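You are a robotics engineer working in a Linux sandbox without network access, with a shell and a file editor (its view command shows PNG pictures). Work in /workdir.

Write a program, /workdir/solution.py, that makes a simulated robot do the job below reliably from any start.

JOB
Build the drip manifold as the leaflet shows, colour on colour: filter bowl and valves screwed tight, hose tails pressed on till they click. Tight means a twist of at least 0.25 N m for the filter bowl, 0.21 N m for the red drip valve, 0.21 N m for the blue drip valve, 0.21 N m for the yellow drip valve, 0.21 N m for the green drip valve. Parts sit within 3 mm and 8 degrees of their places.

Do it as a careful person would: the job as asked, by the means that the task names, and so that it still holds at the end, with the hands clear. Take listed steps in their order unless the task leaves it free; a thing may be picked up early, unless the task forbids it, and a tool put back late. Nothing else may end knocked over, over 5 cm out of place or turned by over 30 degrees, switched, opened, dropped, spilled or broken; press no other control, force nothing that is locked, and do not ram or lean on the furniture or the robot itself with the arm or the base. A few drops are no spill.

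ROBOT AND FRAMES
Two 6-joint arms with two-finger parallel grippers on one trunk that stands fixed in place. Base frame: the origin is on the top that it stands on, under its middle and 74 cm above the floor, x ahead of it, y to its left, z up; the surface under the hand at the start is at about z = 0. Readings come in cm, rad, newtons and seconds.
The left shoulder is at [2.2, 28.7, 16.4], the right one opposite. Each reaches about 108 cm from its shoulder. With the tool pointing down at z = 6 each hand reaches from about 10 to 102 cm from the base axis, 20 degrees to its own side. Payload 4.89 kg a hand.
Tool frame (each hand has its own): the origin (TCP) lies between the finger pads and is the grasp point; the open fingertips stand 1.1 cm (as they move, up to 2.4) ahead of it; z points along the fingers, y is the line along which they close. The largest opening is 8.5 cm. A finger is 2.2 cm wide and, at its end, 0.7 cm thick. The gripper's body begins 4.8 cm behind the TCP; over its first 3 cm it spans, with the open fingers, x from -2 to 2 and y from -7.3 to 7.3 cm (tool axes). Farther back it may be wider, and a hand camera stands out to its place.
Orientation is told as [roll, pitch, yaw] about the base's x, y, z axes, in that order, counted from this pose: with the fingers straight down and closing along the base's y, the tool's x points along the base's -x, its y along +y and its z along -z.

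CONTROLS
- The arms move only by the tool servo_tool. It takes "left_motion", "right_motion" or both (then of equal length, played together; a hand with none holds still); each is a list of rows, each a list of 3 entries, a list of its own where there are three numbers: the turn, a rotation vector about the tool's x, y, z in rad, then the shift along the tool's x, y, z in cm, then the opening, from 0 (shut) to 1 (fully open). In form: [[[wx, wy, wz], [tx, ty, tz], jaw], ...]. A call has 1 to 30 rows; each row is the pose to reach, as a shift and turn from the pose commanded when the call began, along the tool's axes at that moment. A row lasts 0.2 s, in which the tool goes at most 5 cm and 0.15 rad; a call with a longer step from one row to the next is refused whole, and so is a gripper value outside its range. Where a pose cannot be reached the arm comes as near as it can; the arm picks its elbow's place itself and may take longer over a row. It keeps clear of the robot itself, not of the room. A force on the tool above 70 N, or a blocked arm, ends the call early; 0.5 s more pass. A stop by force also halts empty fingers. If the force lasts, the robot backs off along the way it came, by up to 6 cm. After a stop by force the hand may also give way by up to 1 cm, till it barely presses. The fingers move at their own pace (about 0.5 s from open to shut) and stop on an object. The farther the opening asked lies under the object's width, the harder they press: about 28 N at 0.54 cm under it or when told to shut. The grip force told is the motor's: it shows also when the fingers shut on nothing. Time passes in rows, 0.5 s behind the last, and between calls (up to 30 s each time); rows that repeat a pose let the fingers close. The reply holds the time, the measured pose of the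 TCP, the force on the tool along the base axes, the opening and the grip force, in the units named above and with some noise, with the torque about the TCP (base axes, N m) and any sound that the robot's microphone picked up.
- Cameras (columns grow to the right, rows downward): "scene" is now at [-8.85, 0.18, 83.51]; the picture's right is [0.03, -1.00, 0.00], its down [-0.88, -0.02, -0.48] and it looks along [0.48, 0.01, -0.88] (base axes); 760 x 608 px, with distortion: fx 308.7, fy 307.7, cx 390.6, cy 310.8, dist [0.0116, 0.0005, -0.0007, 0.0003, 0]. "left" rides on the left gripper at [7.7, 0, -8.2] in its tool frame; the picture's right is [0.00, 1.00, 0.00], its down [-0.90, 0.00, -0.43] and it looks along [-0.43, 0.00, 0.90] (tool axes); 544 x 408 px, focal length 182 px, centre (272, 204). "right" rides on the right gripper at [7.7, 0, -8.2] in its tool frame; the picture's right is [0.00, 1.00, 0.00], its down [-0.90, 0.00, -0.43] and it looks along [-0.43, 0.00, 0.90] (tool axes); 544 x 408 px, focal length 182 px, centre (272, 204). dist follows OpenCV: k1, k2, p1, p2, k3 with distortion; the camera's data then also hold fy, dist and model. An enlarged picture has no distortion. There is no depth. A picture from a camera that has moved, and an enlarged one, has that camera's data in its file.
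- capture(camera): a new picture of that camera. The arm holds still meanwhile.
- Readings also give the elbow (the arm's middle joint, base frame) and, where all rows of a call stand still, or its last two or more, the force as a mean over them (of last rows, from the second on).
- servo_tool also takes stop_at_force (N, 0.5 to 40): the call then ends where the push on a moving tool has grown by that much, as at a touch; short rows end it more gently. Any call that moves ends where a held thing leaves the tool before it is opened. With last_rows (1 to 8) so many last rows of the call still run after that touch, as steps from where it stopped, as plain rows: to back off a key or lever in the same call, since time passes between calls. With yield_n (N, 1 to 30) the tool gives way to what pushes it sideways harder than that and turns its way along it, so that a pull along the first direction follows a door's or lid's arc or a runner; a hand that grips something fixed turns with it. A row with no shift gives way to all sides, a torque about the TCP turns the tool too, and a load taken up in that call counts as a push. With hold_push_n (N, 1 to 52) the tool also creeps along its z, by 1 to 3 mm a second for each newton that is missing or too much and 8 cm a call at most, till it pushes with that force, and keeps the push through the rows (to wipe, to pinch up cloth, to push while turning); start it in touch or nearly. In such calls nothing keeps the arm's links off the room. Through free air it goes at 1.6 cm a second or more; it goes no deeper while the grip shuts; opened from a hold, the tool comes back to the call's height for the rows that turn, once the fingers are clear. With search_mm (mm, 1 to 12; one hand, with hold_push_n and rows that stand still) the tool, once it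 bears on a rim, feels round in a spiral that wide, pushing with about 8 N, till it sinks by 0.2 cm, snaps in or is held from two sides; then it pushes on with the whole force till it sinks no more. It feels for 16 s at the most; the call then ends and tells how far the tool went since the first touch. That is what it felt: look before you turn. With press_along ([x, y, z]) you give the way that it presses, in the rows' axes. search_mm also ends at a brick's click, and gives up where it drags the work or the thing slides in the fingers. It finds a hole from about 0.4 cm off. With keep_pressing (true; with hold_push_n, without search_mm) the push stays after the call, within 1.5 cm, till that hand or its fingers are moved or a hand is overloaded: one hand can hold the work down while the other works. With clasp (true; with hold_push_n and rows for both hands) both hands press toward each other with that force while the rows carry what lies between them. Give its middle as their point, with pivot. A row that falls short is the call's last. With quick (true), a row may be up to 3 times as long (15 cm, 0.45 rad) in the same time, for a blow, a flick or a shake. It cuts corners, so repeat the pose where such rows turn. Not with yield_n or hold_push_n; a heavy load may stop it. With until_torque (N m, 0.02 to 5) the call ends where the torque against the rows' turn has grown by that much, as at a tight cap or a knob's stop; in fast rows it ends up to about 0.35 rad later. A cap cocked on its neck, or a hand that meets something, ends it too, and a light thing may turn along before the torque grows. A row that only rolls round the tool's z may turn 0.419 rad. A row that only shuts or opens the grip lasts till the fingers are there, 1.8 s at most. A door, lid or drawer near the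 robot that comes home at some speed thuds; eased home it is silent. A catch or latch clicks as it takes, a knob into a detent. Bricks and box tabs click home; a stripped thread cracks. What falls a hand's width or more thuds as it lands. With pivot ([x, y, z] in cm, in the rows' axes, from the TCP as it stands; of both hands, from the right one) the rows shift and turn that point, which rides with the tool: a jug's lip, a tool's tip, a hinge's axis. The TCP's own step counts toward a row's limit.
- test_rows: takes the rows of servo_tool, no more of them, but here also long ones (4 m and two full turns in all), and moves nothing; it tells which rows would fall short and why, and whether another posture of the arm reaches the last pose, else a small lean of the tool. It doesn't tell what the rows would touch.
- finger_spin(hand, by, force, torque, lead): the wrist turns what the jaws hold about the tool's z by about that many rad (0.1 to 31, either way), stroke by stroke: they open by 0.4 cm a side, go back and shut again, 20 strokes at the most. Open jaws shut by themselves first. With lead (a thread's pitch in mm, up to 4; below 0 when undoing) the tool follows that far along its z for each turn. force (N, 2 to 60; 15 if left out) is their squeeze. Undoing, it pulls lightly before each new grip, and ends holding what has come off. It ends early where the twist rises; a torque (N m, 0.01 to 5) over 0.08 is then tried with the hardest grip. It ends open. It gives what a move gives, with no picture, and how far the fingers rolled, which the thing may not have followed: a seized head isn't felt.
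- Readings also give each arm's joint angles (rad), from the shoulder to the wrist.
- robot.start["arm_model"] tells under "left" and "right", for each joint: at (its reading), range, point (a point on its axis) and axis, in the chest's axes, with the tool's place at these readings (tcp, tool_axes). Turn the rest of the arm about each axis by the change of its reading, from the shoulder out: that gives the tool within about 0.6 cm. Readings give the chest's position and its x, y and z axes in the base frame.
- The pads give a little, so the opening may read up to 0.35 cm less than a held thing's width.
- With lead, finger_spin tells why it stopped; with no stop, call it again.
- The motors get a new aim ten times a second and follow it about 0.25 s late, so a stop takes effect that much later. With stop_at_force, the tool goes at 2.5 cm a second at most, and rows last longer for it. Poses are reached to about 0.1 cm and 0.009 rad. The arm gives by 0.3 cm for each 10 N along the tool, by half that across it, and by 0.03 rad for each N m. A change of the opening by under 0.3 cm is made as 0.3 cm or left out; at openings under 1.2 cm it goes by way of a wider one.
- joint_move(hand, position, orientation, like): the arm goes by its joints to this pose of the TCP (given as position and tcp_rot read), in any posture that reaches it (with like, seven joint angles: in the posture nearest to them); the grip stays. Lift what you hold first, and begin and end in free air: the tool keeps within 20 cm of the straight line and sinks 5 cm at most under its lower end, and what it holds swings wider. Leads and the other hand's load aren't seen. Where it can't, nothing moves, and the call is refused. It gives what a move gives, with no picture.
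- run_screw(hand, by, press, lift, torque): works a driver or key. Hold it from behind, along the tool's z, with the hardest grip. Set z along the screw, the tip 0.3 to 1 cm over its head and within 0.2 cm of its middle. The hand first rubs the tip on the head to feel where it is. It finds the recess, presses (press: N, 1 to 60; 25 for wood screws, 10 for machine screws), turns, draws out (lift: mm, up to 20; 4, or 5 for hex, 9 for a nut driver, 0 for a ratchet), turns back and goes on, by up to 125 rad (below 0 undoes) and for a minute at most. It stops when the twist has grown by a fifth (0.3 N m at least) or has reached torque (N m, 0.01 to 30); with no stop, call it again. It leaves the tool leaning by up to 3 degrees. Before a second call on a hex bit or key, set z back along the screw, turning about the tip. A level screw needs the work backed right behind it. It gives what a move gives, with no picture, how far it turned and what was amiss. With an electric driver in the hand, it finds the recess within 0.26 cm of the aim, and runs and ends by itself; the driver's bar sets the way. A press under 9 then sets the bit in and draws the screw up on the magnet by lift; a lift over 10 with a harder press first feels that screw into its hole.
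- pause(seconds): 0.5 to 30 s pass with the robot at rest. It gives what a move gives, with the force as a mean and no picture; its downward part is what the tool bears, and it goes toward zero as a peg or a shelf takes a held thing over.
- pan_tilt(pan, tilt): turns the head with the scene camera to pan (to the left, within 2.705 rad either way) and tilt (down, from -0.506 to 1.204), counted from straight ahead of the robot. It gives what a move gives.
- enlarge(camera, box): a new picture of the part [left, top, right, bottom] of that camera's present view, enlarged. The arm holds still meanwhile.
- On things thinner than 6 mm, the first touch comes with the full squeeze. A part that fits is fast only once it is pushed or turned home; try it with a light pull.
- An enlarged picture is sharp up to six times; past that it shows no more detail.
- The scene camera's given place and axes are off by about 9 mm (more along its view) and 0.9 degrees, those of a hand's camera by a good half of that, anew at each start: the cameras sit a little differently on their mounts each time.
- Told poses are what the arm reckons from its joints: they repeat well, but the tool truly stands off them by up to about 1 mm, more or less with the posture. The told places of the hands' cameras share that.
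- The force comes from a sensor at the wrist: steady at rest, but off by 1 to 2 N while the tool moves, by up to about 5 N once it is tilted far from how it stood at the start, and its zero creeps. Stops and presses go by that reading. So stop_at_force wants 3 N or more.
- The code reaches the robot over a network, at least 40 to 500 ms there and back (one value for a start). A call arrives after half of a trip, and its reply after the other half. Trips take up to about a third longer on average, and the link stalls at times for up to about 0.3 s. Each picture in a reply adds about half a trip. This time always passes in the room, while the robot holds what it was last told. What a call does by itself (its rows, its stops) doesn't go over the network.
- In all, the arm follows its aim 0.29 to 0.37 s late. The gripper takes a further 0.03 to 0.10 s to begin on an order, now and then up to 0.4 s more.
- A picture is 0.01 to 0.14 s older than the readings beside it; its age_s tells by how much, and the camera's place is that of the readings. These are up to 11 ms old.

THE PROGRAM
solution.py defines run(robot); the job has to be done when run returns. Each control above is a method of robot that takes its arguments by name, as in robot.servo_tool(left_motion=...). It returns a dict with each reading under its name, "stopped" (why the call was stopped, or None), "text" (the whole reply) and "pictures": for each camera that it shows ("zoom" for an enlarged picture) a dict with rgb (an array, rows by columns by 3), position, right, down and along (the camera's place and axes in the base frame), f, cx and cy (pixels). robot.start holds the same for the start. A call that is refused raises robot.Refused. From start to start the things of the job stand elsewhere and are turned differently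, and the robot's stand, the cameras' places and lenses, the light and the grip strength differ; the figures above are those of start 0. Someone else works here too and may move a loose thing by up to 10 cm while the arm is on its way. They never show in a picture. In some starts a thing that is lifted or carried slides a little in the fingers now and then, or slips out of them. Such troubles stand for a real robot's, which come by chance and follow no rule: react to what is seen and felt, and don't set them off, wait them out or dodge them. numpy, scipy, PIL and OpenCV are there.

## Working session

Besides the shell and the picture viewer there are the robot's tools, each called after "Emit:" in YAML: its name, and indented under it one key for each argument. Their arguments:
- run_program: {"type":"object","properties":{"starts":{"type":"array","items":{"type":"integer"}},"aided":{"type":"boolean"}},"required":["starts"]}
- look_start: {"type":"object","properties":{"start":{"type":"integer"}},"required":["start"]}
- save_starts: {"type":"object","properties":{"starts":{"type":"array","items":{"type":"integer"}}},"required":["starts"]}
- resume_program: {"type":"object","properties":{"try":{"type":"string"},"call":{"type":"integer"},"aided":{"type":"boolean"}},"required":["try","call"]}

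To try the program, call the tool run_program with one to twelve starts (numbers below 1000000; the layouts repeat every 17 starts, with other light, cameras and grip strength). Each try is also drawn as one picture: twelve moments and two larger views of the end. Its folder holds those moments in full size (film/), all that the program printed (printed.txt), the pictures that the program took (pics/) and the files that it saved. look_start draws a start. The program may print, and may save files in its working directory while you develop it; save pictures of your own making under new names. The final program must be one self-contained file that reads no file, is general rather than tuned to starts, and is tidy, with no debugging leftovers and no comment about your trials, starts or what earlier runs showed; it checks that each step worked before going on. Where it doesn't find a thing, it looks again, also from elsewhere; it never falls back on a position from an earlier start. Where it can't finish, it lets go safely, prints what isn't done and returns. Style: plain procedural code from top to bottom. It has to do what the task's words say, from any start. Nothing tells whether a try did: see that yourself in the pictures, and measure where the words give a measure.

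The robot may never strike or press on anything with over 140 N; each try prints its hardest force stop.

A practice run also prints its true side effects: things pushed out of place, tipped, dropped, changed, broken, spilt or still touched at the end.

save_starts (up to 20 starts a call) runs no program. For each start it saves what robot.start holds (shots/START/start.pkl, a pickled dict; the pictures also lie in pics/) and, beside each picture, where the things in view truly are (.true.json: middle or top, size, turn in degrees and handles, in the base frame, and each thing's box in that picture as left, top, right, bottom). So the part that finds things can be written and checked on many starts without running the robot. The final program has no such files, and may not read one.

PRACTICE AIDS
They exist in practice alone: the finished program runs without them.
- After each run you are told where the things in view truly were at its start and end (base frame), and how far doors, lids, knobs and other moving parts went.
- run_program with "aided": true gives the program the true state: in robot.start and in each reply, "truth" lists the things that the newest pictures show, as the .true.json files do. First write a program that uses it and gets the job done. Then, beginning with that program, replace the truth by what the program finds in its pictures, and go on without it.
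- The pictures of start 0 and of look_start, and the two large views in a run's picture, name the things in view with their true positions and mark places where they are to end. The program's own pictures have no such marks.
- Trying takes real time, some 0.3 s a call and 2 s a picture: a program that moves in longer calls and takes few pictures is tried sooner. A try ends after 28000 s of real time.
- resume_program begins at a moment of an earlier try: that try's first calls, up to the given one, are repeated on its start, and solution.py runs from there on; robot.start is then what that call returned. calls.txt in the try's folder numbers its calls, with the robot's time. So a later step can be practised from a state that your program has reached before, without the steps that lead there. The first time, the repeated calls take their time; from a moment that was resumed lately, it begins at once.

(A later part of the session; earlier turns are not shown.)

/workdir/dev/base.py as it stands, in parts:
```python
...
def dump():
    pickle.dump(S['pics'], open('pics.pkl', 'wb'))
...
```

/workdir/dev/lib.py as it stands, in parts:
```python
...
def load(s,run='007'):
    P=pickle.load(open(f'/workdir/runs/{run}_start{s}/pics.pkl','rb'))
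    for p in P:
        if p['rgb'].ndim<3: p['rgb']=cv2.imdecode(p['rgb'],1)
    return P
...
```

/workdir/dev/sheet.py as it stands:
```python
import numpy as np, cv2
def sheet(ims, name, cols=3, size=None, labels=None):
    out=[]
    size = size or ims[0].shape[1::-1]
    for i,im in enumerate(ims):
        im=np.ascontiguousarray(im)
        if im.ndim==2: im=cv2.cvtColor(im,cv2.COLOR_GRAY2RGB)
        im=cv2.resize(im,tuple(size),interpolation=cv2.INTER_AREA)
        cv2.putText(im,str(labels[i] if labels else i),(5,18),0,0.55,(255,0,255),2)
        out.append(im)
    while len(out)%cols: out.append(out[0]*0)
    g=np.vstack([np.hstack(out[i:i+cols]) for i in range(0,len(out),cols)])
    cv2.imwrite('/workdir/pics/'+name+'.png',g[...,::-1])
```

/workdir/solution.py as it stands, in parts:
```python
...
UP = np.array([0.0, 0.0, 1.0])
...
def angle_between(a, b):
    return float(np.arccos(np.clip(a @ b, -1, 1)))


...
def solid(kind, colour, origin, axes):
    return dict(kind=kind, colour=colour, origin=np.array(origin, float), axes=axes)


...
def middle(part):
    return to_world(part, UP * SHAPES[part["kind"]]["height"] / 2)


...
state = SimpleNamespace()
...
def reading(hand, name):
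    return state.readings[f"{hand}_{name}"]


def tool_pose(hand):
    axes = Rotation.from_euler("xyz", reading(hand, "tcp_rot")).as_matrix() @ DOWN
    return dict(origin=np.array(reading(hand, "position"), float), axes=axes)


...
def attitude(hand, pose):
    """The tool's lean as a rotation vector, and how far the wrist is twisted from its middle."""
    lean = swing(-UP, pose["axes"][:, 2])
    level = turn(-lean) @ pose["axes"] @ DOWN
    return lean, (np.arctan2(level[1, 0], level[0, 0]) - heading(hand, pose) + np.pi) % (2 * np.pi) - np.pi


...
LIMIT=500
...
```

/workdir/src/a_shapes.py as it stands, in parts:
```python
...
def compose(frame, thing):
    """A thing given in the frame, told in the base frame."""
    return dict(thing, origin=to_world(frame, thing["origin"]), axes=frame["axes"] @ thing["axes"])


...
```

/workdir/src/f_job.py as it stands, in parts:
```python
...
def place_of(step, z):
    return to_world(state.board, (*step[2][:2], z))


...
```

```bash
cd /workdir && cat src/f_job.py; cat dev/debug.py
```

```text
# ---------------------------------------------------------------- looking round

SURVEY_Z = 32
SURVEYS = (((54, 51), (54, 31), (54, 10), (38, 10), (38, 31), (38, 51)),
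           ((46, 60), (62, 58), (62, 40), (46, 40), (46, 20), (46, 0), (28, 0), (28, 22), (33, 40), (28, 60)))


def park():
    move(raised(tool_pose(), SURVEY_Z))
    move(upright_pose((38, 52 * SIDES[state.hand], SURVEY_Z), 0))


def use(hand):
    """Makes that hand the one at work; the other waits at its side of the table."""
    if hand != state.hand:
        park()
    state.hand = hand


def view_from(place, z, box=WIDE):
    """A view with the TCP over the place, at that height if there is room."""
    pose = upright_pose(off_base(np.r_[max(place[0], 22), place[1], z], KEEP_OUT), 0)
    travel(raised(pose, clear_height([pose])) if z < SURVEY_Z else pose)
    command("pause", seconds=0.5)
    return look(box)


def survey(places):
    """Views of the whole table, each half by its own hand."""
    views = {}
    for hand in sorted(SIDES, key=lambda hand: hand != state.hand):
        use(hand)
        views[hand] = [view_from((x, y * SIDES[hand]), SURVEY_Z, NARROW) for x, y in places]
    return views


def calibrate_camera():
    """Finds how the hand's camera sits on its mount, from views of the board on three sides."""
    for z in (18, 21):
        centre, views = state.board["origin"], []
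        move(upright_pose(centre + [3, 0, SURVEY_Z], 0))
        for yaw in np.array([-1.6, 0, 1.6]) * SIDES[state.hand]:
            move(upright_pose(centre + turn(yaw * UP) @ [3, 0, z], yaw))
            command("pause", seconds=0.5)
            views.append(look())
        board, fix, support = calibrate(detect_board(views[-1:], []) or state.board, views)
        if support > 0.55:
            state.board, state.fixes[state.hand] = board, fix
            return
    raise Setback("the board is not clearly seen")


def take_stock(views):
    """Updates the loose parts that the views show, and looks in them for those that are lost."""
    for part in state.loose:
        showing = [view for view in views if in_picture(view, skin(part)).mean() > 0.9]
        if part["likeness"] and len(showing) > 1:
            anew = refined(part, showing)
            part.update(anew if anew["likeness"] > LIKELY else dict(likeness=0))
    lost, known = ([part for part in state.loose if bool(part["likeness"]) == sure] for sure in (False, True))
    scenery = scenery_of(state.board, state.leaflet) + [skin(part) for part in known]
    found = detect_parts(views, [name_of(part) for part in lost], scenery, known + fittings(state.board) + state.mirages)
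    for part in lost:
        index = next((i for i, one in enumerate(found) if name_of(one) == name_of(part)), None)
        if index is not None:
            part.update(found.pop(index))


def get_bearings(places):
    """Finds the board, the leaflet, the parts and the free table."""
    views = survey(places)
    state.board = detect_board(sum(views.values(), []), [])
    if not state.board:
        raise Setback("the board is not in sight")
    for hand in reversed(list(views)):
        use(hand)
        calibrate_camera()
    views = [corrected(view, state.fixes[hand]) for hand in views for view in views[hand]]
    state.leaflet = detect_leaflet(views)
    if not state.leaflet:
        raise Setback("the leaflet is not in sight")
    state.loose = [dict(solid(kind, colour, -50 * UP, np.eye(3)), likeness=0) for kind, colour, _ in steps()]
    take_stock(views)
    state.bare = bare_table(views)


def search(part, effort):
    """Looks for a lost part round its last place, and with more effort over the whole table."""
    if effort == 0 and part["origin"][2] > -10:
        take_stock([view_from(part["origin"] + offset, 26) for offset in ((10, -9, 0), (10, 9, 0), (-2, 9, 0), (-2, -9, 0))])
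    elif effort < 3:
        take_stock(sum(survey(SURVEYS[effort % 2 - 1]).values(), []))
        state.mirages = []


def locate(name):
    """A loose part of that name, measured from close by, with the views that show it."""
    part = min((part for part in state.loose if name_of(part) == name), key=lambda part: part["likeness"])
    efforts = iter(range(6))
    for _ in range(6):
        if not part["likeness"]:
            search(part, next(efforts))
            continue
        place, expected = middle(part), dict(part)
        use("left" if place[1] > (5 if state.hand == "left" else 18) else "right")
        views = [view_from(place + (2, aside, 0), place[2] + 11) for aside in (-8, 8)]
        part.update(refined(part, views, thorough=True))
        take_stock(views)
        if not part["likeness"]:
            state.mirages.append(expected)
        elif np.linalg.norm(middle(part) - place) < 3:
            if part["kind"] == "valve":
                part["lever"] = lever_direction(part, views)
            return part, views
    raise Setback("it is nowhere to be seen")


def check_board():
    """Measures the board's place anew, since work on it shifts it; returns the view."""
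    command("pause", seconds=0.5)
    back, board = tool_pose(), state.board
    for _ in range(3):
        view = look(WIDE)
        board = fit(board, board_outline, [view], FLAT, (0.6, 0.4, 0.3, 0.2, 0.15, 0.15), board["origin"])
        if edge_support(view, *board_outline(board, view["eye"])) > 0.55:
            state.board = board
            return view
        views = [view_from(state.board["origin"] + (6, aside, 0), SURVEY_Z) for aside in (-6, 6)]
        board = detect_board(views, state.board["mounted"]) or state.board
        back, state.board = compose(board, relative(state.board, back)), board
        travel(back)
    raise Setback("the board is not clearly seen")


def check_grip():
    """Measures how the part sits in the fingers."""
    pose = tool_pose()
    part, pivot = compose(pose, state.held), backed(pose, -1.5)["origin"]
    view = look_at(skin(part), 1.2)
    view["free"] = view["whole"]
    reaches = (0.3, 0.2, 0.15, 0.1, 0.1)
    best = rated(fit(part, outline, [view], [0.3, 0.03, 0.08, 0.01, 0.03, 0.01], reaches, pivot, pose["axes"]), [view])
    shifts, needed = grid(span(-1.2, 1.2, 0.15), [0], span(-1.5, 1.5, 0.15)) @ pose["axes"].T, best["likeness"] + 0.1
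    for tilt in np.linspace(-0.75, 0.75, 11) if best["likeness"] < 0.75 else ():
        slid = moved(part, 0, tilt * pose["axes"][:, 1], pivot)
        slid = moved(slid, shifts[shift_scores(view, slid, shifts).argmax()])
        slid = rated(fit(slid, outline, [view], [1, 0.03, 1, 0.01, 0.2, 0.01], reaches, pivot, pose["axes"]), [view])
        if slid["likeness"] > max(needed, best["likeness"]):
            best = slid
    state.held = relative(pose, best)


# ---------------------------------------------------------------- handling

# For each kind of part, the height of its bottom as it meets its place, as it rests there, and once home.
HEIGHTS = {"screen": (7.64, 6.2, 6.2), "seal": (7.64, 6.2, 6.2), "bowl": (7.64, 7.2, 6.6),
           "washer": (7.88, 6.24, 6.24), "valve": (7.88, 7.1, 6.6), "tail": (12.4, 10.8, 10.6)}
# The twist that is aimed at in tightening, and the least that counts when the fingers slip sooner.
TWISTS = {"bowl": (0.62, 0.4), "valve": (0.46, 0.33)}


def steps():
    """Kind, colour and place on the board of each part, in the leaflet's order."""
    order = [("screen", "white", HEAD), ("seal", "orange", HEAD), ("bowl", "black", HEAD)]
    order += [("washer", "orange", port) for port in PORTS]
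    order += [(kind, colour, port) for kind in ("valve", "tail") for colour, port in zip(state.board["colours"], PORTS)]
    return [(kind, colour, (*place[:2], HEIGHTS[kind][2])) for kind, colour, place in order]


def place_of(step, z):
    return to_world(state.board, (*step[2][:2], z))


def pick(part, views):
    """Grips the part and lifts it clear."""
    grasp = plan_grasp(part)
    pose, width, ring = grasp["pose"], grasp["width"], part["kind"] in RINGS
    travel(backed(pose, HOVER), width + 1.2)
    command("pause", seconds=0.5)
    view = look_at(skin(part), 1.5)
    anew = fit(part, outline, [view], [0.4, 0.4, 0.03, 1e-3, 1e-3, 1e-3], (0.4, 0.3, 0.2, 0.15, 0.1), middle(part))
    if likeness(view, anew) < 0.3:
        raise Setback("it is no longer where it was")
    pose = moved(pose, middle(anew) - middle(part))
    state.tried.append(pose["axes"])
    move(backed(pose, HOVER - 2))
    touched = move(backed(pose, 1), guard=6)
    if not touched:
        settle(backed(pose, 1))
        touched = move(pose, guard=4, step=0.2)
    if touched:
        # The fingertips swing forward as they close, so they need that much room.
        move(backed(tool_pose(), tip_ahead(width) - tip_ahead(width + 1.2) + (0 if ring else 0.1)))
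    if np.linalg.norm(tool_pose()["origin"] - pose["origin"]) > (0.8 if ring else 0.6):
        raise Setback("something is in the way of the fingers")
    if abs(set_gap(0) - width) > 0.45:
        set_gap(width + 1.2)
        raise Setback("the fingers missed it")
    state.loose = [other for other in state.loose if other is not part]
    state.held = relative(tool_pose(), solid(*name_of(part), anew["origin"], anew["axes"]))
    state.held = moved(state.held, -middle(state.held) * (0, 1, 0))
    move(moved(tool_pose(), 3 * UP), step=0.8)
    state.tried.pop()


def let_go(distance):
    """Opens the fingers a little and draws them back."""
    set_gap(reading("finger_gap") + 0.9)
    move(backed(tool_pose(), distance), step=2)


def set_down():
    """Leaves the held part on a free spot of the table."""
    check_grip()
    pose = plan_set_down()
    travel(moved(pose, 4 * UP))
    if not move(moved(pose, UP), guard=4):
        move(moved(pose, -UP), guard=4, step=0.2)
    state.loose.append(dict(compose(tool_pose(), state.held), likeness=LIKELY))
    let_go(7)


def held_slant():
    return angle_between(state.held["axes"][:, 2], -UP)


def fetch(name):
    """Takes a part so that it points along the fingers; one that lies is stood up first."""
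    for _ in range(5):
        pick(*locate(name))
        if held_slant() < END_ON:
            return
        set_down()
    raise Setback("it does not stand up")


def held_height():
    return compose(tool_pose(), state.held)["origin"][2]


def put_on(step):
    """Lowers the held part onto its place and lets go of it."""
    kind = step[0]
    entry, rest, _ = HEIGHTS[kind]
    hover, slack = entry + (7 if kind in ("seal", "bowl") else 5), 0.9 if kind in RINGS else 0.25
    for _ in range(3):
        axes = plan_placing(place_of(step, rest))
        travel(pose_holding(place_of(step, hover), axes))
        check_board()
        check_grip()
        if held_slant() > END_ON + 0.1 or abs(reading("finger_gap") - GRIPS[kind][0]) > 0.45:
            raise Setback("it has shifted in the fingers")
        state.tried.append(axes)
        move(pose_holding(place_of(step, hover - 1.5), axes))
        above = pose_holding(place_of(step, entry + 0.6), axes)
        if not move(above, guard=5):
            settle(above)
            move(pose_holding(place_of(step, rest - 0.6), axes), guard=4, step=0.15)
            if kind not in RINGS and held_height() > rest + slack:
                servo(still_rows(3, 0), hold_push_n=6, search_mm=4, press_along=[float(v) for v in -above["axes"][2]])
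            if held_height() < rest + slack + 0.1:
                state.placed = step
                let_go(8)
                return
        move(moved(tool_pose(), (hover - held_height()) * UP), step=1)
    raise Setback("it does not go onto its place")


def height_on_place(step, expected):
    """The height at which the part is seen on its place; a part that sits badly counts as loose again."""
    for _ in range(2):
        check_board()
        beside = [one for one in fittings(state.board) if np.linalg.norm(one["origin"][:2] - place_of(step, 0)[:2]) < 1]
        guesses = [dict(solid(*step[:2], place_of(step, expected + rise), np.eye(3)), beside=beside) for rise in (0, 0.6, 1.3)]
        view, freedom = look_at(skin(guesses[1]), 2), [0.02, 0.02, 1, 0.02, 0.02, 1e-3]
        part = max((rated(fit(guess, outline, [view], freedom, (0.4, 0.3, 0.2, 0.15, 0.1), guess["origin"]), [view])
                    for guess in guesses), key=lambda one: one["likeness"])
        if part["likeness"] > 0.4 and part["origin"][2] < HEIGHTS[step[0]][1] + 0.35:
            return part["origin"][2]
        pose = tool_pose()
        travel(upright_pose(place_of(step, pose["origin"][2]), heading(pose)))
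    state.placed = None
    state.loose.append(dict(part, beside=[], likeness=part["likeness"] * (part["likeness"] > 0.4)))
    raise Setback("it does not sit on its place")


def regrip(goal, width):
    """Lets go of a screwed part, winds the wrist back by half a turn and grips again."""
    set_gap(width + 0.8)
    pose = tool_pose()
    twist = attitude(pose)[1]
    back = np.pi if twist + np.pi < MAX_TWIST else 0
    rolls = [dict(pose, axes=pose["axes"] @ turn(-angle * UP)) for angle in np.arange(1, 9) * np.pi / 8 if back]
    follow(rolls + [upright_pose(goal, heading(pose) + twist + back)])
    if set_gap(0) < width - 0.45:
        raise Setback("the fingers missed it")


def stroke(step_angle, push, torque):
    """Turns the gripped part clockwise; returns whether its twist rose by that torque."""
    count = int(min(np.pi + 1e-6, 20 * step_angle, attitude(tool_pose())[1] + MAX_TWIST) / step_angle)
    rows = [row(k * step_angle * UP, (0, 0, 0), 0) for k in range(1, count + 1)]
    return "torque" in (servo(rows, hold_push_n=push, until_torque=torque)["stopped"] or "")


def screw_tight(step):
    """Screws the part down in half turns, then tightens it slowly while pressing the board to the table."""
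    (width, height), pose = GRIPS[step[0]], tool_pose()
    goal = place_of(step, step[2][2] + height + tip_ahead(width) - 0.6)
    pose = upright_pose(goal, heading(pose) + attitude(pose)[1])
    move(backed(pose, 6), width + 0.8)
    if move(pose, guard=6):
        raise Setback("something is in the way of the fingers")
    seated, (aim, least) = False, TWISTS[step[0]]
    for _ in range(16):
        regrip(goal, width)
        if not seated:
            seated = stroke(np.pi / 8, 5, 0.1)
        elif stroke(0.1, 8, aim):
            let_go(8)
            return
        else:
            aim = max(least, 0.85 * aim)
    raise Setback("it does not get tight")


def press_home(step):
    """Presses on the top of the hose tail with shut fingers till it clicks."""
    pose = tool_pose()
    top = place_of(step, HEIGHTS["tail"][1] + SHAPES["tail"]["height"] + tip_ahead(0))
    pose = upright_pose(top, heading(pose) + attitude(pose)[1])
    move(backed(pose, 3))
    set_gap(0)
    for push in (36, 50):
        move(backed(pose, 1))
        settle(backed(pose, 1))
        if move(backed(pose, -0.8), guard=4, step=0.25):
            servo(still_rows(8, 0), hold_push_n=push)
        move(backed(pose, 5))
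        if "snap" in state.sounds or "click" in state.sounds:
            set_gap(FULL_GAP)
            return
    raise Setback("it does not click")


def mount(step):
    """Fetches one part, puts it on and fastens it, with a look at it after each."""
    kind, (_, rest, home) = step[0], HEIGHTS[step[0]]
    if state.held:
        set_down()
    if state.placed != step:
        fetch(step[:2])
        state.sounds = ""
        put_on(step)
    height = height_on_place(step, rest)
    if rest != home:
        press_home(step) if kind == "tail" else screw_tight(step)
        height = height_on_place(step, home)
    if height > home + 0.35:
        raise Setback("it sits too high")
    state.board["mounted"].append(step)


def back_off():
    """After a setback: notes a dropped part as lost and takes the fingers out of the way."""
    command("pause", seconds=1)
    if state.held and reading("finger_gap") < 0.15:
        state.loose.append(dict(solid(*name_of(state.held), tool_pose()["origin"] * (1, 1, 0), np.eye(3)), likeness=0))
        state.held = None
    if not state.held:
        let_go(float(np.clip(clear_height([tool_pose()]) - tool_pose()["origin"][2], 0, HOVER)))


def attempt(task, argument, tries):
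    """Runs a task till it works out, at most that many times; returns whether it did."""
    for count in range(tries):
        try:
            if count:
                back_off()
            task(argument)
            return True
        except (Setback, state.robot.Refused) as setback:
            print(f"Setback: {setback}")
    return False


def withdraw(_):
    """Puts down whatever is still held and takes the hand away."""
    back_off()
    if state.held:
        set_down()
    park()


def run(robot):
    begin(robot)
    for hand in SIDES:
        use(hand)
    if not any(attempt(get_bearings, places, 1) for places in SURVEYS * 2):
        attempt(withdraw, None, 2)
        print("Not done: the whole manifold, since the board or the leaflet was not found.")
        return
    for step in steps():
        print(f"Mounting the {step[1]} {step[0]}.")
        state.tried = []
        if not attempt(mount, step, 7):
            break
    attempt(withdraw, None, 3)
    missing = [f"{colour} {kind}" for kind, colour, _ in steps()[len(state.board["mounted"]):]]
    print(f"Not done: {', '.join(missing)}." if missing else "The manifold is built.")
# ---- development only
import pickle as _pk, time as _tm, sys as _sys, traceback as _tb
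np.set_printoptions(precision=2, suppress=True, linewidth=200)
_D = dict(t0=_tm.time(), pics=[], n=0, limit=LIMIT, log=open('log.txt', 'w'))
class _Watchdog(BaseException): pass
def dbg(*a):
    print(f"[{_D['n']} {state.readings.get('time_s')}]", *a, file=_D['log'], flush=True)
_command = command
def command(control, **arguments):
    if _tm.time() - _D['t0'] > _D['limit'] or _D['n'] > 2500: raise _Watchdog()
    f = _sys._getframe(1); names = []
    while f and len(names) < 5 and f.f_code.co_name != 'run': names.append(f.f_code.co_name); f = f.f_back
    tag = '<'.join(n for n in names if n not in ('servo', 'follow', 'look', 'wrapped'))
    r = _command(control, **arguments); _D['n'] += 1
    if control == 'enlarge':
        p = dict(r['pictures']['zoom']); h = arguments['camera']
        p.update(cam=h, tag=tag, n=_D['n'], truth=r.get('truth'), tool=tool_pose(h), fix=state.fixes[h].copy(), held=state.held, board=state.board, loose=list(state.loose), leaflet=state.leaflet)
        p['rgb'] = cv2.imencode('.jpg', p['rgb'], [cv2.IMWRITE_JPEG_QUALITY, 97, cv2.IMWRITE_JPEG_SAMPLING_FACTOR, cv2.IMWRITE_JPEG_SAMPLING_FACTOR_444])[1]
        _D['pics'].append(p); dbg('  .pic', len(_D['pics']) - 1, tag)
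    elif control == 'test_rows':
        dbg('  .test', tag, r['text'][:260].replace('\n', ' | '))
    else:
        h = 'left' if 'left_motion' in arguments else 'right' if 'right_motion' in arguments else _D.get('h', 'left'); _D['h'] = h
        extra = [l[:150] for l in r['text'].split('\n') if not l.startswith(('left_', 'right_', 'chest', 'head', 'time_s')) and 'joints allow' not in l]
        dbg('  .', tag, h[0], r[h + '_position'], r[h + '_tcp_rot'], 'F', r[h + '_force'], 'Tz', r[h + '_torque'][2], 'g', r[h + '_finger_gap'], r[h + '_finger_force'], 'j6', r[h + '_joint angles'][-1], *extra)
    return r
_run = run
def run(robot):
    try: _run(robot)
    except _Watchdog: print('WATCHDOG')
    except Exception: print(_tb.format_exc()[-1200:])
    finally:
        _pk.dump(_D['pics'], open('pics.pkl', 'wb')); _D['log'].close(); print('real', round(_tm.time() - _D['t0']), 'cpu', round(_tm.process_time()), 'pics', len(_D['pics']))
```

```bash
cd /workdir && cat dev/lib.py dev/t9.py; ls runs | tail -30; ls runs/009_start40 runs/009_start40/* | head -40
```

```text
import sys,pickle,glob,time; sys.path.insert(0,'/workdir/dev')
from sheet import sheet
paint_maps=lambda rgb:None
for f in sorted(glob.glob('/workdir/src/[a-y]_*.py')): exec(compile(open(f).read(),f,'exec'))
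np.set_printoptions(precision=3, suppress=True, linewidth=200)
STARTS=[18,19,21,22,23,25,26,27,29,30,32,33]
def load(s,run='007'):
    P=pickle.load(open(f'/workdir/runs/{run}_start{s}/pics.pkl','rb'))
    for p in P:
        if p['rgb'].ndim<3: p['rgb']=cv2.imdecode(p['rgb'],1)
    return P
S9=[34,35,36,37,39,40,42,43,46,47,49,50]
def truths(P):
    T={}
    for p in P:
        for t in p['truth'] or []: T[t['name']+(str(t['centre']) if 'washer' in t['name'] else '')]=t
    return list(T.values())
def kc(n):
    k=[k for k in('screen','seal','bowl','washer','drip valve','tail') if k in n]
    if not k: return None,None
    k=k[0].split()[-1]; return k,(n.split()[0] if k in('valve','tail') else {'screen':'white','bowl':'black'}.get(k,'orange'))
def draw(v,X,im=None,col=(0,255,255),k=2):
    if im is None: im=cv2.resize(np.clip(v['rgb'],0,255).astype(np.uint8),None,fx=k,fy=k,interpolation=cv2.INTER_CUBIC)
    for u in (project(v,X)+.5)*k-.5:
        if np.all(np.abs(u)<5000): cv2.circle(im,tuple(int(x) for x in np.round(u*8)),9,col,-1,cv2.LINE_AA,3)
    return im
# offline planner test on the scans of run 009
from lib import *
import lib
FIX=pickle.load(open('dev/fix9.pkl','rb')); ims=[]; lab=[]
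start=pickle.load(open('shots/0/start.pkl','rb'))
lib.reachable=lambda poses: all(np.linalg.norm(backed(p,24.2)['origin'][:2]-state.bases[state.hand])>25.4 for p in poses)
def setpose(p,gap):
    h=state.hand; state.readings[h+'_position']=p['origin']; state.readings[h+'_tcp_rot']=Rotation.from_matrix(p['axes']@DOWN).as_euler('xyz'); state.readings[h+'_finger_gap']=gap
try: W=pickle.load(open('dev/w10.pkl','rb'))
except Exception: W={}
for s in S9:
    begin(SimpleNamespace(start=start)); t0=time.time()
    if s not in W:
        P=load(s,'009')[:12]; V=[make_view(p,FIX[s,p['cam']]) for p in P]; state.board=FIX[s,'board']; state.leaflet=detect_leaflet(V)
        state.loose=[dict(solid(k,c,-50*UP,np.eye(3)),likeness=0) for k,c,_ in steps()]; take_stock(V); state.bare=bare_table(V); T=truths(P); out=[]
        for p in state.loose:
            sh=[v for v in V if in_picture(v,middle(p))]; p.update(refined(p,sh,True))
            t=min([t for t in T if kc(t['name'])==name_of(p)],key=lambda t:np.linalg.norm(middle(p)-t['centre'])); e=np.linalg.norm(middle(p)-t['centre']); dt=np.degrees(angle_between(UP,p['axes'][:,2]))-t['tilt']
            if e>0.3 or abs(dt)>4: out.append((name_of(p),round(e,2),round(dt)))
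            if p['kind']=='valve':
                p['lever']=lever_direction(p,sh)
                if t['tilt']<3: out.append('L%d'%((np.degrees(np.arctan2(p['lever'][1],p['lever'][0]))-t['yaw']+90+180)%360-180))
        print(s,round(time.time()-t0),out); W[s]=(state.board,state.leaflet,state.loose,state.bare); pickle.dump(W,open('dev/w10.pkl','wb'))
    state.board,state.leaflet,loose,state.bare=pickle.loads(pickle.dumps(W[s])); state.loose=list(loose); out=[]; t0=time.time()
    im=cv2.applyColorMap(np.uint8(np.clip(height_map()*20,0,255)),cv2.COLORMAP_VIRIDIS)[...,::-1].copy()
    for step,p in zip(steps(),loose):
        state.hand='left' if p['origin'][1]>18 else 'right'; txt=p['colour'][0]+p['kind'][0]
        for k in range(4):
            try:
                g=plan_grasp(p); txt+=f" {g['slant']}w{g['width']}/{np.linalg.norm(attitude(g['pose'])[0]):.2f}/c{g['cost']:.1f}"
                state.loose=[o for o in state.loose if o is not p]; setpose(g['pose'],g['width']); state.held=relative(g['pose'],solid(*name_of(p),p['origin'],p['axes']))
                if held_slant()<END_ON: plan_placing(place_of(step,HEIGHTS[step[0]][1])); break
                d=plan_set_down(); p=compose(d,state.held); txt+=f" ->({middle(p)[0]:.0f},{middle(p)[1]:.0f},t{angle_between(p['axes'][:,2],UP):.2f})"
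                if p['axes'][2,2]>0.9: p=solid(*name_of(p),p['origin']*(1,1,0),np.eye(3))
                state.loose.append(p); state.held=None
                a,b=(tuple(int(v) for v in cells(x))[::-1] for x in (d['origin'],backed(d,15)['origin'])); cv2.circle(im,a,5,(255,0,0),-1); cv2.line(im,a,b,(255,0,0),2)
            except Setback as e: txt+=' FAIL '+str(e); break
        state.held=None; state.board['mounted'].append(step)
        if k or g['cost']>1 or 'FAIL' in txt: out.append(txt)
    print(s,s%17,round(time.time()-t0),' | '.join(out),flush=True); ims.append(im[::-1,::-1]); lab.append(s)
sheet(ims,'a',3,(600,375),lab)
006_start0
006_start9
007_start18
007_start19
007_start21
007_start22
007_start23
007_start25
007_start26
007_start27
007_start29
007_start30
007_start32
007_start33
008_start0
008_start2
008_start4
008_start7
009_start34
009_start35
009_start36
009_start37
009_start39
009_start40
009_start42
009_start43
009_start46
009_start47
009_start49
009_start50
runs/009_start40/calls.txt
runs/009_start40/film.png
runs/009_start40/log.txt
runs/009_start40/pics.pkl
runs/009_start40/printed.txt
runs/009_start40/solution.py

runs/009_start40:
calls.txt
film
film.png
log.txt
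pics
pics.pkl
printed.txt
solution.py

runs/009_start40/film:
00_0s.png
01_7s.png
02_20s.png
03_26s.png
04_32s.png
05_44s.png
06_52s.png
07_64s.png
08_72s.png
09_79s.png
10_90s.png
11_90s.png

runs/009_start40/pics:
000_left.json
000_left.png
000_right.json
000_right.png
000_scene.json
000_scene.png
008_zoom.json
008_zoom.png
```

```bash
cd /workdir && cat > dev/debug.py <<'EOF'
# ---- development only
import pickle as _pk, time as _tm, sys as _sys, traceback as _tb, copy as _cp
np.set_printoptions(precision=2, suppress=True, linewidth=200)
_D = dict(t0=_tm.time(), pics=[], n=0, limit=LIMIT, log=open('log.txt', 'w'), truth={}, setbacks=0)
class _Watchdog(BaseException): pass
_print = print
def dbg(*a):
    _print(f"[{_D['n']} {getattr(state, 'readings', {}).get('time_s')}]", *a, file=_D['log'], flush=True)
def print(*a):
    dbg('PRINT', *a)
    if str(a[0]).startswith('Setback'): _D['setbacks'] += 1
    elif not str(a[0]).startswith('Mounting'): _print(*a)
_command = command
def command(control, **arguments):
    if _tm.time() - _D['t0'] > _D['limit'] or _D['n'] > 4000: raise _Watchdog()
    f = _sys._getframe(1); names = []
    while f and len(names) < 7 and f.f_code.co_name not in ('run', 'mount', 'attempt'): names.append(f.f_code.co_name); f = f.f_back
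    tag = '<'.join([n for n in names if n not in ('servo', 'follow', 'look', 'wrapped', '<listcomp>', '<genexpr>')][:3])
    r = _command(control, **arguments); _D['n'] += 1; h = state.hand
    for t in r.get('truth') or []: _D['truth'][t['name'] + (str(np.round(t['centre'])) if 'washer' in t['name'] else '')] = dict(t, n=_D['n'])
    if control == 'enlarge':
        p = dict(r['pictures']['zoom'])
        p.update(cam=h, tag=tag, n=_D['n'], truth=r.get('truth'), tool=tool_pose(), fix=state.fixes[h].copy(), gap=reading('finger_gap'), **_cp.deepcopy(dict(held=state.held, board=state.board, loose=state.loose, leaflet=state.leaflet)))
        p['rgb'] = cv2.imencode('.jpg', p['rgb'], [cv2.IMWRITE_JPEG_QUALITY, 97, cv2.IMWRITE_JPEG_SAMPLING_FACTOR, cv2.IMWRITE_JPEG_SAMPLING_FACTOR_444])[1]
        _D['pics'].append(p); _D['last'] = r.get('truth'); dbg('  .pic', len(_D['pics']) - 1, tag)
    elif control == 'test_rows':
        dbg('  .test', tag, r['text'][:200].replace('\n', ' | '))
    else:
        extra = [l[:150] for l in r['text'].split('\n') if not l.startswith(('left_', 'right_', 'chest', 'head', 'time_s')) and 'joints allow' not in l]
        dbg('  .', tag, h[0], r[h + '_position'], r[h + '_tcp_rot'], 'F', r[h + '_force'], 'Tz', r[h + '_torque'][2], 'g', r[h + '_finger_gap'], r[h + '_finger_force'], 'j6', r[h + '_joint angles'][-1], *extra)
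    return r
def _err(part):
    key = {'valve': 'drip valve'}.get(part['kind'], part['kind'])
    ts = [t for t in _D.get('last') or [] if key in t['name'] and (part['kind'] not in ('valve', 'tail') or part['colour'] in t['name'])]
    text = f"{part['colour']} {part['kind']} mid {middle(part)} tilt {np.degrees(angle_between(UP, part['axes'][:, 2])):.1f} like {part.get('likeness', -1):.2f}"
    if ts:
        t = min(ts, key=lambda t: np.linalg.norm(middle(part) - t['centre']))
        text += f" ERR {middle(part) - t['centre']} ttilt {t.get('tilt')}"
    return text
def _wrap(name, after):
    inner = globals()[name]
    def wrapped(*a, **k):
        c = _tm.process_time(); r = inner(*a, **k)
        try: text = after(r, *a, **k)
        except Exception as e: text = 'dbg failed ' + repr(e)
        if text is not None: dbg(name.upper(), text, f'cpu {_tm.process_time() - c:.1f}')
        return r
    globals()[name] = wrapped
def _boardtext():
    b = state.board; ts = [t for t in _D.get('last') or [] if 'board' in t['name'] or 'manifold' in t['name']]
    return f"{b['origin']} yaw {np.degrees(np.arctan2(b['axes'][1, 0], b['axes'][0, 0])):.2f}" + ''.join(f" TRUE {t['centre']} {t['yaw']}" for t in ts[:1])
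def _rated(r, *a):
    _D['best'] = max(_D.get('best', 0), r['likeness'])
def _best():
    b = _D.get('best', 0); _D['best'] = 0; return f' best {b:.2f}'
def _sup(r, *a): _D['sup'] = r
_wrap('rated', _rated); _wrap('edge_support', _sup); _wrap('look', lambda *a: _best() and None)
_wrap('calibrate', lambda r, *a: f'fix {r[1] * [1, 1, 1, 100, 100, 100]} support {r[2]:.2f}')
_wrap('take_stock', lambda r, *a: ' '.join(f"{p['colour'][0]}{p['kind'][:2]}{p['likeness']:.2f}" for p in state.loose))
_wrap('locate', lambda r, *a: _err(r[0]))
_wrap('check_board', lambda r: _boardtext() + f" support {_D['sup']:.2f}")
_wrap('check_grip', lambda r: _err(compose(tool_pose(), state.held)) + f" inhand {state.held['origin']} {state.held['axes'][:, 2]}" + _best())
_wrap('plan_grasp', lambda r, *a: f"slant {r['slant']} w {r['width']} cost {r['cost']:.1f} at {r['pose']['origin']} lean {attitude(r['pose'])[0]} twist {attitude(r['pose'])[1]:.2f}")
_wrap('plan_set_down', lambda r, *a: f"at {r['origin']} lean {attitude(r)[0]} part tilt {angle_between(UP, compose(r, state.held)['axes'][:, 2]):.2f}")
_wrap('pick', lambda r, *a: f"inhand {state.held['origin']} {state.held['axes'][:, 2]}")
_wrap('height_on_place', lambda r, step, e: _err(solid(*step[:2], place_of(step, r), np.eye(3))) + f' z {r:.2f} exp {e}' + _best())
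def _snap(r, *a):
    _D.setdefault('snaps', {})[_D['n']] = _cp.deepcopy({k: v for k, v in vars(state).items() if k not in ('robot', 'readings')}); return f"resume at {_D['n']}"
_wrap('mount', _snap); _wrap('get_bearings', _snap)
_run = run
def run(robot):
    try: _run(robot)
    except _Watchdog: _print('WATCHDOG')
    except Exception: _print(_tb.format_exc()[-900:]); dbg(_tb.format_exc())
    finally:
        _pk.dump(_D['pics'], open('pics.pkl', 'wb')); _pk.dump(_D.get('snaps'), open('snaps.pkl', 'wb')); _D['log'].close()
        _print('real', round(_tm.time() - _D['t0']), 'cpu', round(_tm.process_time()), 'pics', len(_D['pics']), 'setbacks', _D['setbacks'], 'mounted', len((state.board or {}).get('mounted', [])))
EOF
cat > dev/build.sh <<'EOF'
#!/bin/bash
# usage: build.sh [LIMIT]   (without LIMIT: the clean program)
cd /workdir
python3 - <<'PY'
import glob
open('solution.py','w').write('\n\n\n'.join(open(f).read().strip('\n') for f in sorted(glob.glob('src/[a-y]_*.py')))+'\n')
PY
if [ -n "$1" ]; then echo "LIMIT=$1" >> solution.py; cat dev/debug.py >> solution.py; fi
python3 -m py_compile solution.py && wc -l solution.py
EOF
chmod +x dev/build.sh; dev/build.sh 420; python3 -c "
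import pickle
P=pickle.load(open('runs/009_start40/pics.pkl','rb'))
for t in P[13]['truth']: print(t)
" | cut -c1-260; python3 -m pyflakes solution.py 2>&1 | head; df -h /workdir | tail -1
```

```text
1543 solution.py
{'name': 'manifold board', 'centre': [32.5, 12.7, 4.0], 'size': [27.0, 16.0, 7.9], 'yaw': -91.0, 'tilt': 0, 'foot_top_z': [0.0, 7.9]}
{'name': 'filter seal', 'centre': [44.0, 34.0, 1.9], 'size': [5.6, 5.6, 0.4], 'yaw': -89.0, 'tilt': 0, 'foot_top_z': [1.7, 2.1]}
{'name': 'filter screen', 'centre': [51.3, 42.6, 2.8], 'size': [2.8, 2.8, 5.6], 'yaw': -19.0, 'tilt': 0, 'foot_top_z': [0.0, 5.6]}
{'name': 'valve washer', 'centre': [35.9, 41.3, 1.9], 'size': [3.3, 3.3, 0.4], 'yaw': -89.0, 'tilt': 0, 'foot_top_z': [1.7, 2.1]}
{'name': 'valve washer', 'centre': [36.0, 33.8, 1.9], 'size': [3.3, 3.3, 0.4], 'yaw': -89.0, 'tilt': 0, 'foot_top_z': [1.7, 2.1]}
{'name': 'valve washer', 'centre': [28.9, 41.2, 1.9], 'size': [3.3, 3.3, 0.4], 'yaw': -89.0, 'tilt': 0, 'foot_top_z': [1.7, 2.1]}
{'name': 'valve washer', 'centre': [29.0, 33.7, 1.9], 'size': [3.3, 3.3, 0.4], 'yaw': -89.0, 'tilt': 0, 'foot_top_z': [1.7, 2.1]}
{'name': 'red drip valve', 'centre': [46.5, -11.0, 3.8], 'size': [3.2, 3.4, 5.8], 'yaw': 16.0, 'tilt': 0, 'foot_top_z': [0.9, 6.7]}
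{'name': 'red hose tail', 'centre': [41.4, -15.6, 3.4], 'size': [2.9, 2.9, 5.0], 'yaw': 12.0, 'tilt': 0, 'foot_top_z': [0.9, 5.9]}
{'name': 'blue drip valve', 'centre': [45.9, 0.9, 2.9], 'size': [3.2, 3.4, 5.8], 'yaw': -49.0, 'tilt': 0, 'foot_top_z': [0.0, 5.8]}
{'name': 'blue hose tail', 'centre': [34.5, -35.8, 1.5], 'size': [2.9, 2.9, 5.0], 'yaw': -10.0, 'tilt': 87, 'foot_top_z': [-0.4, 3.4]}
{'name': 'yellow drip valve', 'centre': [55.9, -19.5, 1.4], 'size': [3.2, 3.4, 5.8], 'yaw': 62.0, 'tilt': 97, 'foot_top_z': [-1.2, 4.0]}
{'name': 'yellow hose tail', 'centre': [29.0, -16.1, 3.4], 'size': [2.9, 2.9, 5.0], 'yaw': -33.0, 'tilt': 0, 'foot_top_z': [0.9, 5.9]}
{'name': 'green drip valve', 'centre': [59.0, -11.3, 1.4], 'size': [3.2, 3.4, 5.8], 'yaw': 42.0, 'tilt': 98, 'foot_top_z': [-1.2, 4.1]}
{'name': 'green hose tail', 'centre': [41.9, -23.9, 3.4], 'size': [2.9, 2.9, 5.0], 'yaw': 109.0, 'tilt': 0, 'foot_top_z': [0.9, 5.9]}
{'name': 'manifold leaflet', 'centre': [61.7, 11.2, 13.3], 'size': [42.0, 19.3, 26.5], 'yaw': -91.0, 'tilt': 0, 'foot_top_z': [0.0, 26.5]}
python3.13: No module named pyflakes
/dev/vda        252G  2.3G   79G   3% /
```

Emit:
run_program:
  starts: [2,14,0]
  aided: true

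```text
start 2: the program ran to its end; ended at 396 s after 289 calls; force stops 0; side effects: drip bowl on the floor; picture: runs/010_start2/film.png
truly, at the start (base frame, cm): manifold board middle [32.3, 2.0, 4.0], turned -90.0 degrees; filter seal middle [44.8, 23.5, 1.9], turned -90.0 degrees; filter screen middle [49.0, 34.0, 3.7], turned 70.0 degrees; valve washer middle [36.8, 31.0, 1.9], turned -90.0 degrees; valve washer middle [36.8, 23.5, 1.9], turned -90.0 degrees; valve washer middle [29.8, 31.0, 1.9], turned -90.0 degrees; valve washer middle [29.8, 23.5, 1.9], turned -90.0 degrees; filter bowl middle [40.6, 47.1, 4.0], turned 179.0 degrees; red drip valve middle [44.2, -29.9, 3.8], turned 12.0 degrees; red hose tail middle [27.9, -24.9, 3.4], turned 21.0 degrees; blue drip valve middle [47.6, 3.2, 2.9], turned -104.0 degrees; blue hose tail middle [30.5, -40.2, 3.4], turned -62.0 degrees; yellow drip valve middle [48.1, -37.4, 3.8], turned 40.0 degrees; yellow hose tail middle [42.9, -24.5, 3.4], turned 151.0 degrees; green drip valve middle [39.4, -41.3, 3.8], turned -30.0 degrees; green hose tail middle [41.8, -34.9, 3.4], turned -87.0 degrees
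truly, at the end (base frame, cm): manifold board middle [32.3, 2.0, 4.0], turned -90.0 degrees; filter seal middle [44.2, 25.4, 1.9], turned -97.0 degrees; filter screen middle [36.9, 8.6, 9.0], turned 160.0 degrees; valve washer middle [36.5, 32.9, 1.9], turned -87.0 degrees; valve washer middle [36.9, 25.4, 1.9], turned -87.0 degrees; valve washer middle [29.6, 32.6, 1.9], turned -87.0 degrees; valve washer middle [29.9, 25.1, 1.9], turned -87.0 degrees; filter bowl middle [46.8, 99.7, -71.3], turned 167.0 degrees; red drip valve middle [44.2, -29.9, 3.8], turned 12.0 degrees; red hose tail middle [27.9, -24.9, 3.4], turned 21.0 degrees; blue drip valve middle [47.6, 3.2, 2.9], turned -104.0 degrees; blue hose tail middle [30.5, -40.2, 3.4], turned -62.0 degrees; yellow drip valve middle [48.1, -37.4, 3.8], turned 40.0 degrees; yellow hose tail middle [42.9, -24.5, 3.4], turned 151.0 degrees; green drip valve middle [39.4, -41.3, 3.8], turned -30.0 degrees; green hose tail middle [41.8, -34.9, 3.4], turned -87.0 degrees
Not done: orange seal, black bowl, orange washer, orange washer, orange washer, orange washer, green valve, yellow valve, blue valve, red valve, green tail, yellow tail, blue tail, red tail.
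real 343 cpu 27 pics 58 setbacks 7 mounted 1

start 14: the program ran to its end; ended at 420 s after 309 calls; force stops 0; side effects: none; picture: runs/010_start14/film.png
truly, at the start (base frame, cm): manifold board middle [32.3, 12.0, 4.0], turned -90.0 degrees; filter seal middle [44.8, 33.5, 1.9], turned -90.0 degrees; filter screen middle [49.3, 39.7, 3.7], turned 15.0 degrees; valve washer middle [36.8, 41.0, 1.9], turned -90.0 degrees; valve washer middle [36.8, 33.5, 1.9], turned -90.0 degrees; valve washer middle [29.8, 41.0, 1.9], turned -90.0 degrees; valve washer middle [29.8, 33.5, 1.9], turned -90.0 degrees; red drip valve middle [45.6, -17.8, 3.8], turned -153.0 degrees; red hose tail middle [31.7, -15.5, 3.4], turned 44.0 degrees; blue drip valve middle [48.4, -8.9, 3.8], turned -176.0 degrees; blue hose tail middle [38.4, -20.8, 3.4], turned -14.0 degrees; yellow drip valve middle [41.7, -30.6, 3.8], turned -35.0 degrees; yellow hose tail middle [39.4, -8.2, 3.4], turned -26.0 degrees; green drip valve middle [30.6, -26.9, 3.8], turned -52.0 degrees; green hose tail middle [48.5, -28.1, 3.4], turned 49.0 degrees; jar sealer switch middle [89.5, 26.0, 15.8], turned to -0.0 degrees (shut 0.0, open 50.0)
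truly, at the end (base frame, cm): manifold board middle [32.3, 12.0, 4.0], turned -90.0 degrees; filter seal middle [44.9, 33.4, 1.9], turned -89.0 degrees; filter screen middle [36.9, 18.6, 9.0], turned 90.0 degrees; valve washer middle [36.8, 41.0, 1.9], turned -90.0 degrees; valve washer middle [36.8, 33.5, 1.9], turned -90.0 degrees; valve washer middle [29.8, 33.5, 1.9], turned -90.0 degrees; red drip valve middle [45.6, -17.8, 3.8], turned -153.0 degrees; red hose tail middle [31.7, -15.5, 3.4], turned 44.0 degrees; blue drip valve middle [48.4, -8.9, 3.8], turned -176.0 degrees; blue hose tail middle [38.4, -20.8, 3.4], turned -14.0 degrees; yellow drip valve middle [41.7, -30.6, 3.8], turned -35.0 degrees; yellow hose tail middle [39.4, -8.2, 3.4], turned -26.0 degrees; green drip valve middle [30.6, -26.9, 3.8], turned -52.0 degrees; green hose tail middle [48.5, -28.1, 3.4], turned 49.0 degrees; brown shorts middle [31.1, -48.2, 3.2], its own corners (two of the hem, then the upper outer ends) [[26.8, -44.3, 0.1], [28.8, -55.0, 0.1], [31.6, -56.1, 2.3], [22.5, -45.0, 0.1]], the middle of its top edge [32.4, -56.2, 5.1], 21% lying open; filter parts board middle [33.3, 42.0, 1.1], turned -90.0 degrees
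truly, parts that move: jar sealer switch turns from 0 (shut) to 50 (open) degrees: -0 at the start, -0 to -0 on the way, -0 at the end
Not done: orange seal, black bowl, orange washer, orange washer, orange washer, orange washer, green valve, yellow valve, blue valve, red valve, green tail, yellow tail, blue tail, red tail.
real 353 cpu 17 pics 70 setbacks 7 mounted 1

start 0: the program ran to its end; ended at 470 s after 318 calls; force stops 0; side effects: none; picture: runs/010_start0/film.png
truly, at the start (base frame, cm): manifold board middle [32.3, 2.0, 4.0], turned -90.0 degrees; filter seal middle [44.8, 23.5, 1.9], turned -90.0 degrees; filter screen middle [42.7, 37.3, 3.7], turned 103.0 degrees; valve washer middle [36.8, 31.0, 1.9], turned -90.0 degrees; valve washer middle [36.8, 23.5, 1.9], turned -90.0 degrees; valve washer middle [29.8, 31.0, 1.9], turned -90.0 degrees; valve washer middle [29.8, 23.5, 1.9], turned -90.0 degrees; filter bowl middle [33.6, 38.4, 4.3], turned -16.0 degrees; red drip valve middle [52.6, -47.5, 1.4], turned 114.0 degrees; red hose tail middle [40.7, -20.1, 3.4], turned 106.0 degrees; blue drip valve middle [45.6, 14.1, 2.9], turned 167.0 degrees; blue hose tail middle [38.8, -46.7, 1.5], turned -9.0 degrees; yellow drip valve middle [35.7, -33.9, 3.8], turned -76.0 degrees; yellow hose tail middle [35.1, -25.7, 3.4], turned 65.0 degrees; green drip valve middle [46.0, -24.0, 3.8], turned 160.0 degrees; green hose tail middle [52.8, -31.7, 1.4], turned -99.0 degrees
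truly, at the end (base frame, cm): manifold board middle [32.3, 2.0, 4.0], turned -90.0 degrees; filter seal middle [45.1, 23.5, 1.9], turned -91.0 degrees; filter screen middle [36.9, 8.6, 9.0], turned 179.0 degrees; valve washer middle [36.9, 31.0, 1.9], turned -90.0 degrees; valve washer middle [36.9, 23.6, 1.9], turned -90.0 degrees; valve washer middle [30.0, 31.0, 1.9], turned -90.0 degrees; valve washer middle [29.9, 23.6, 1.9], turned -90.0 degrees; filter bowl middle [33.7, 38.4, 4.3], turned -17.0 degrees; red drip valve middle [52.6, -47.5, 1.4], turned 114.0 degrees; red hose tail middle [40.7, -20.1, 3.4], turned 106.0 degrees; blue drip valve middle [45.6, 14.1, 2.9], turned 167.0 degrees; blue hose tail middle [38.8, -46.7, 1.5], turned -9.0 degrees; yellow drip valve middle [35.7, -33.9, 3.8], turned -76.0 degrees; yellow hose tail middle [35.1, -25.7, 3.4], turned 65.0 degrees; green drip valve middle [46.0, -24.0, 3.8], turned 160.0 degrees; green hose tail middle [52.8, -31.7, 1.4], turned -99.0 degrees
Not done: orange seal, black bowl, orange washer, orange washer, orange washer, orange washer, green valve, yellow valve, blue valve, red valve, green tail, yellow tail, blue tail, red tail.
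real 384 cpu 19 pics 70 setbacks 7 mounted 1
```

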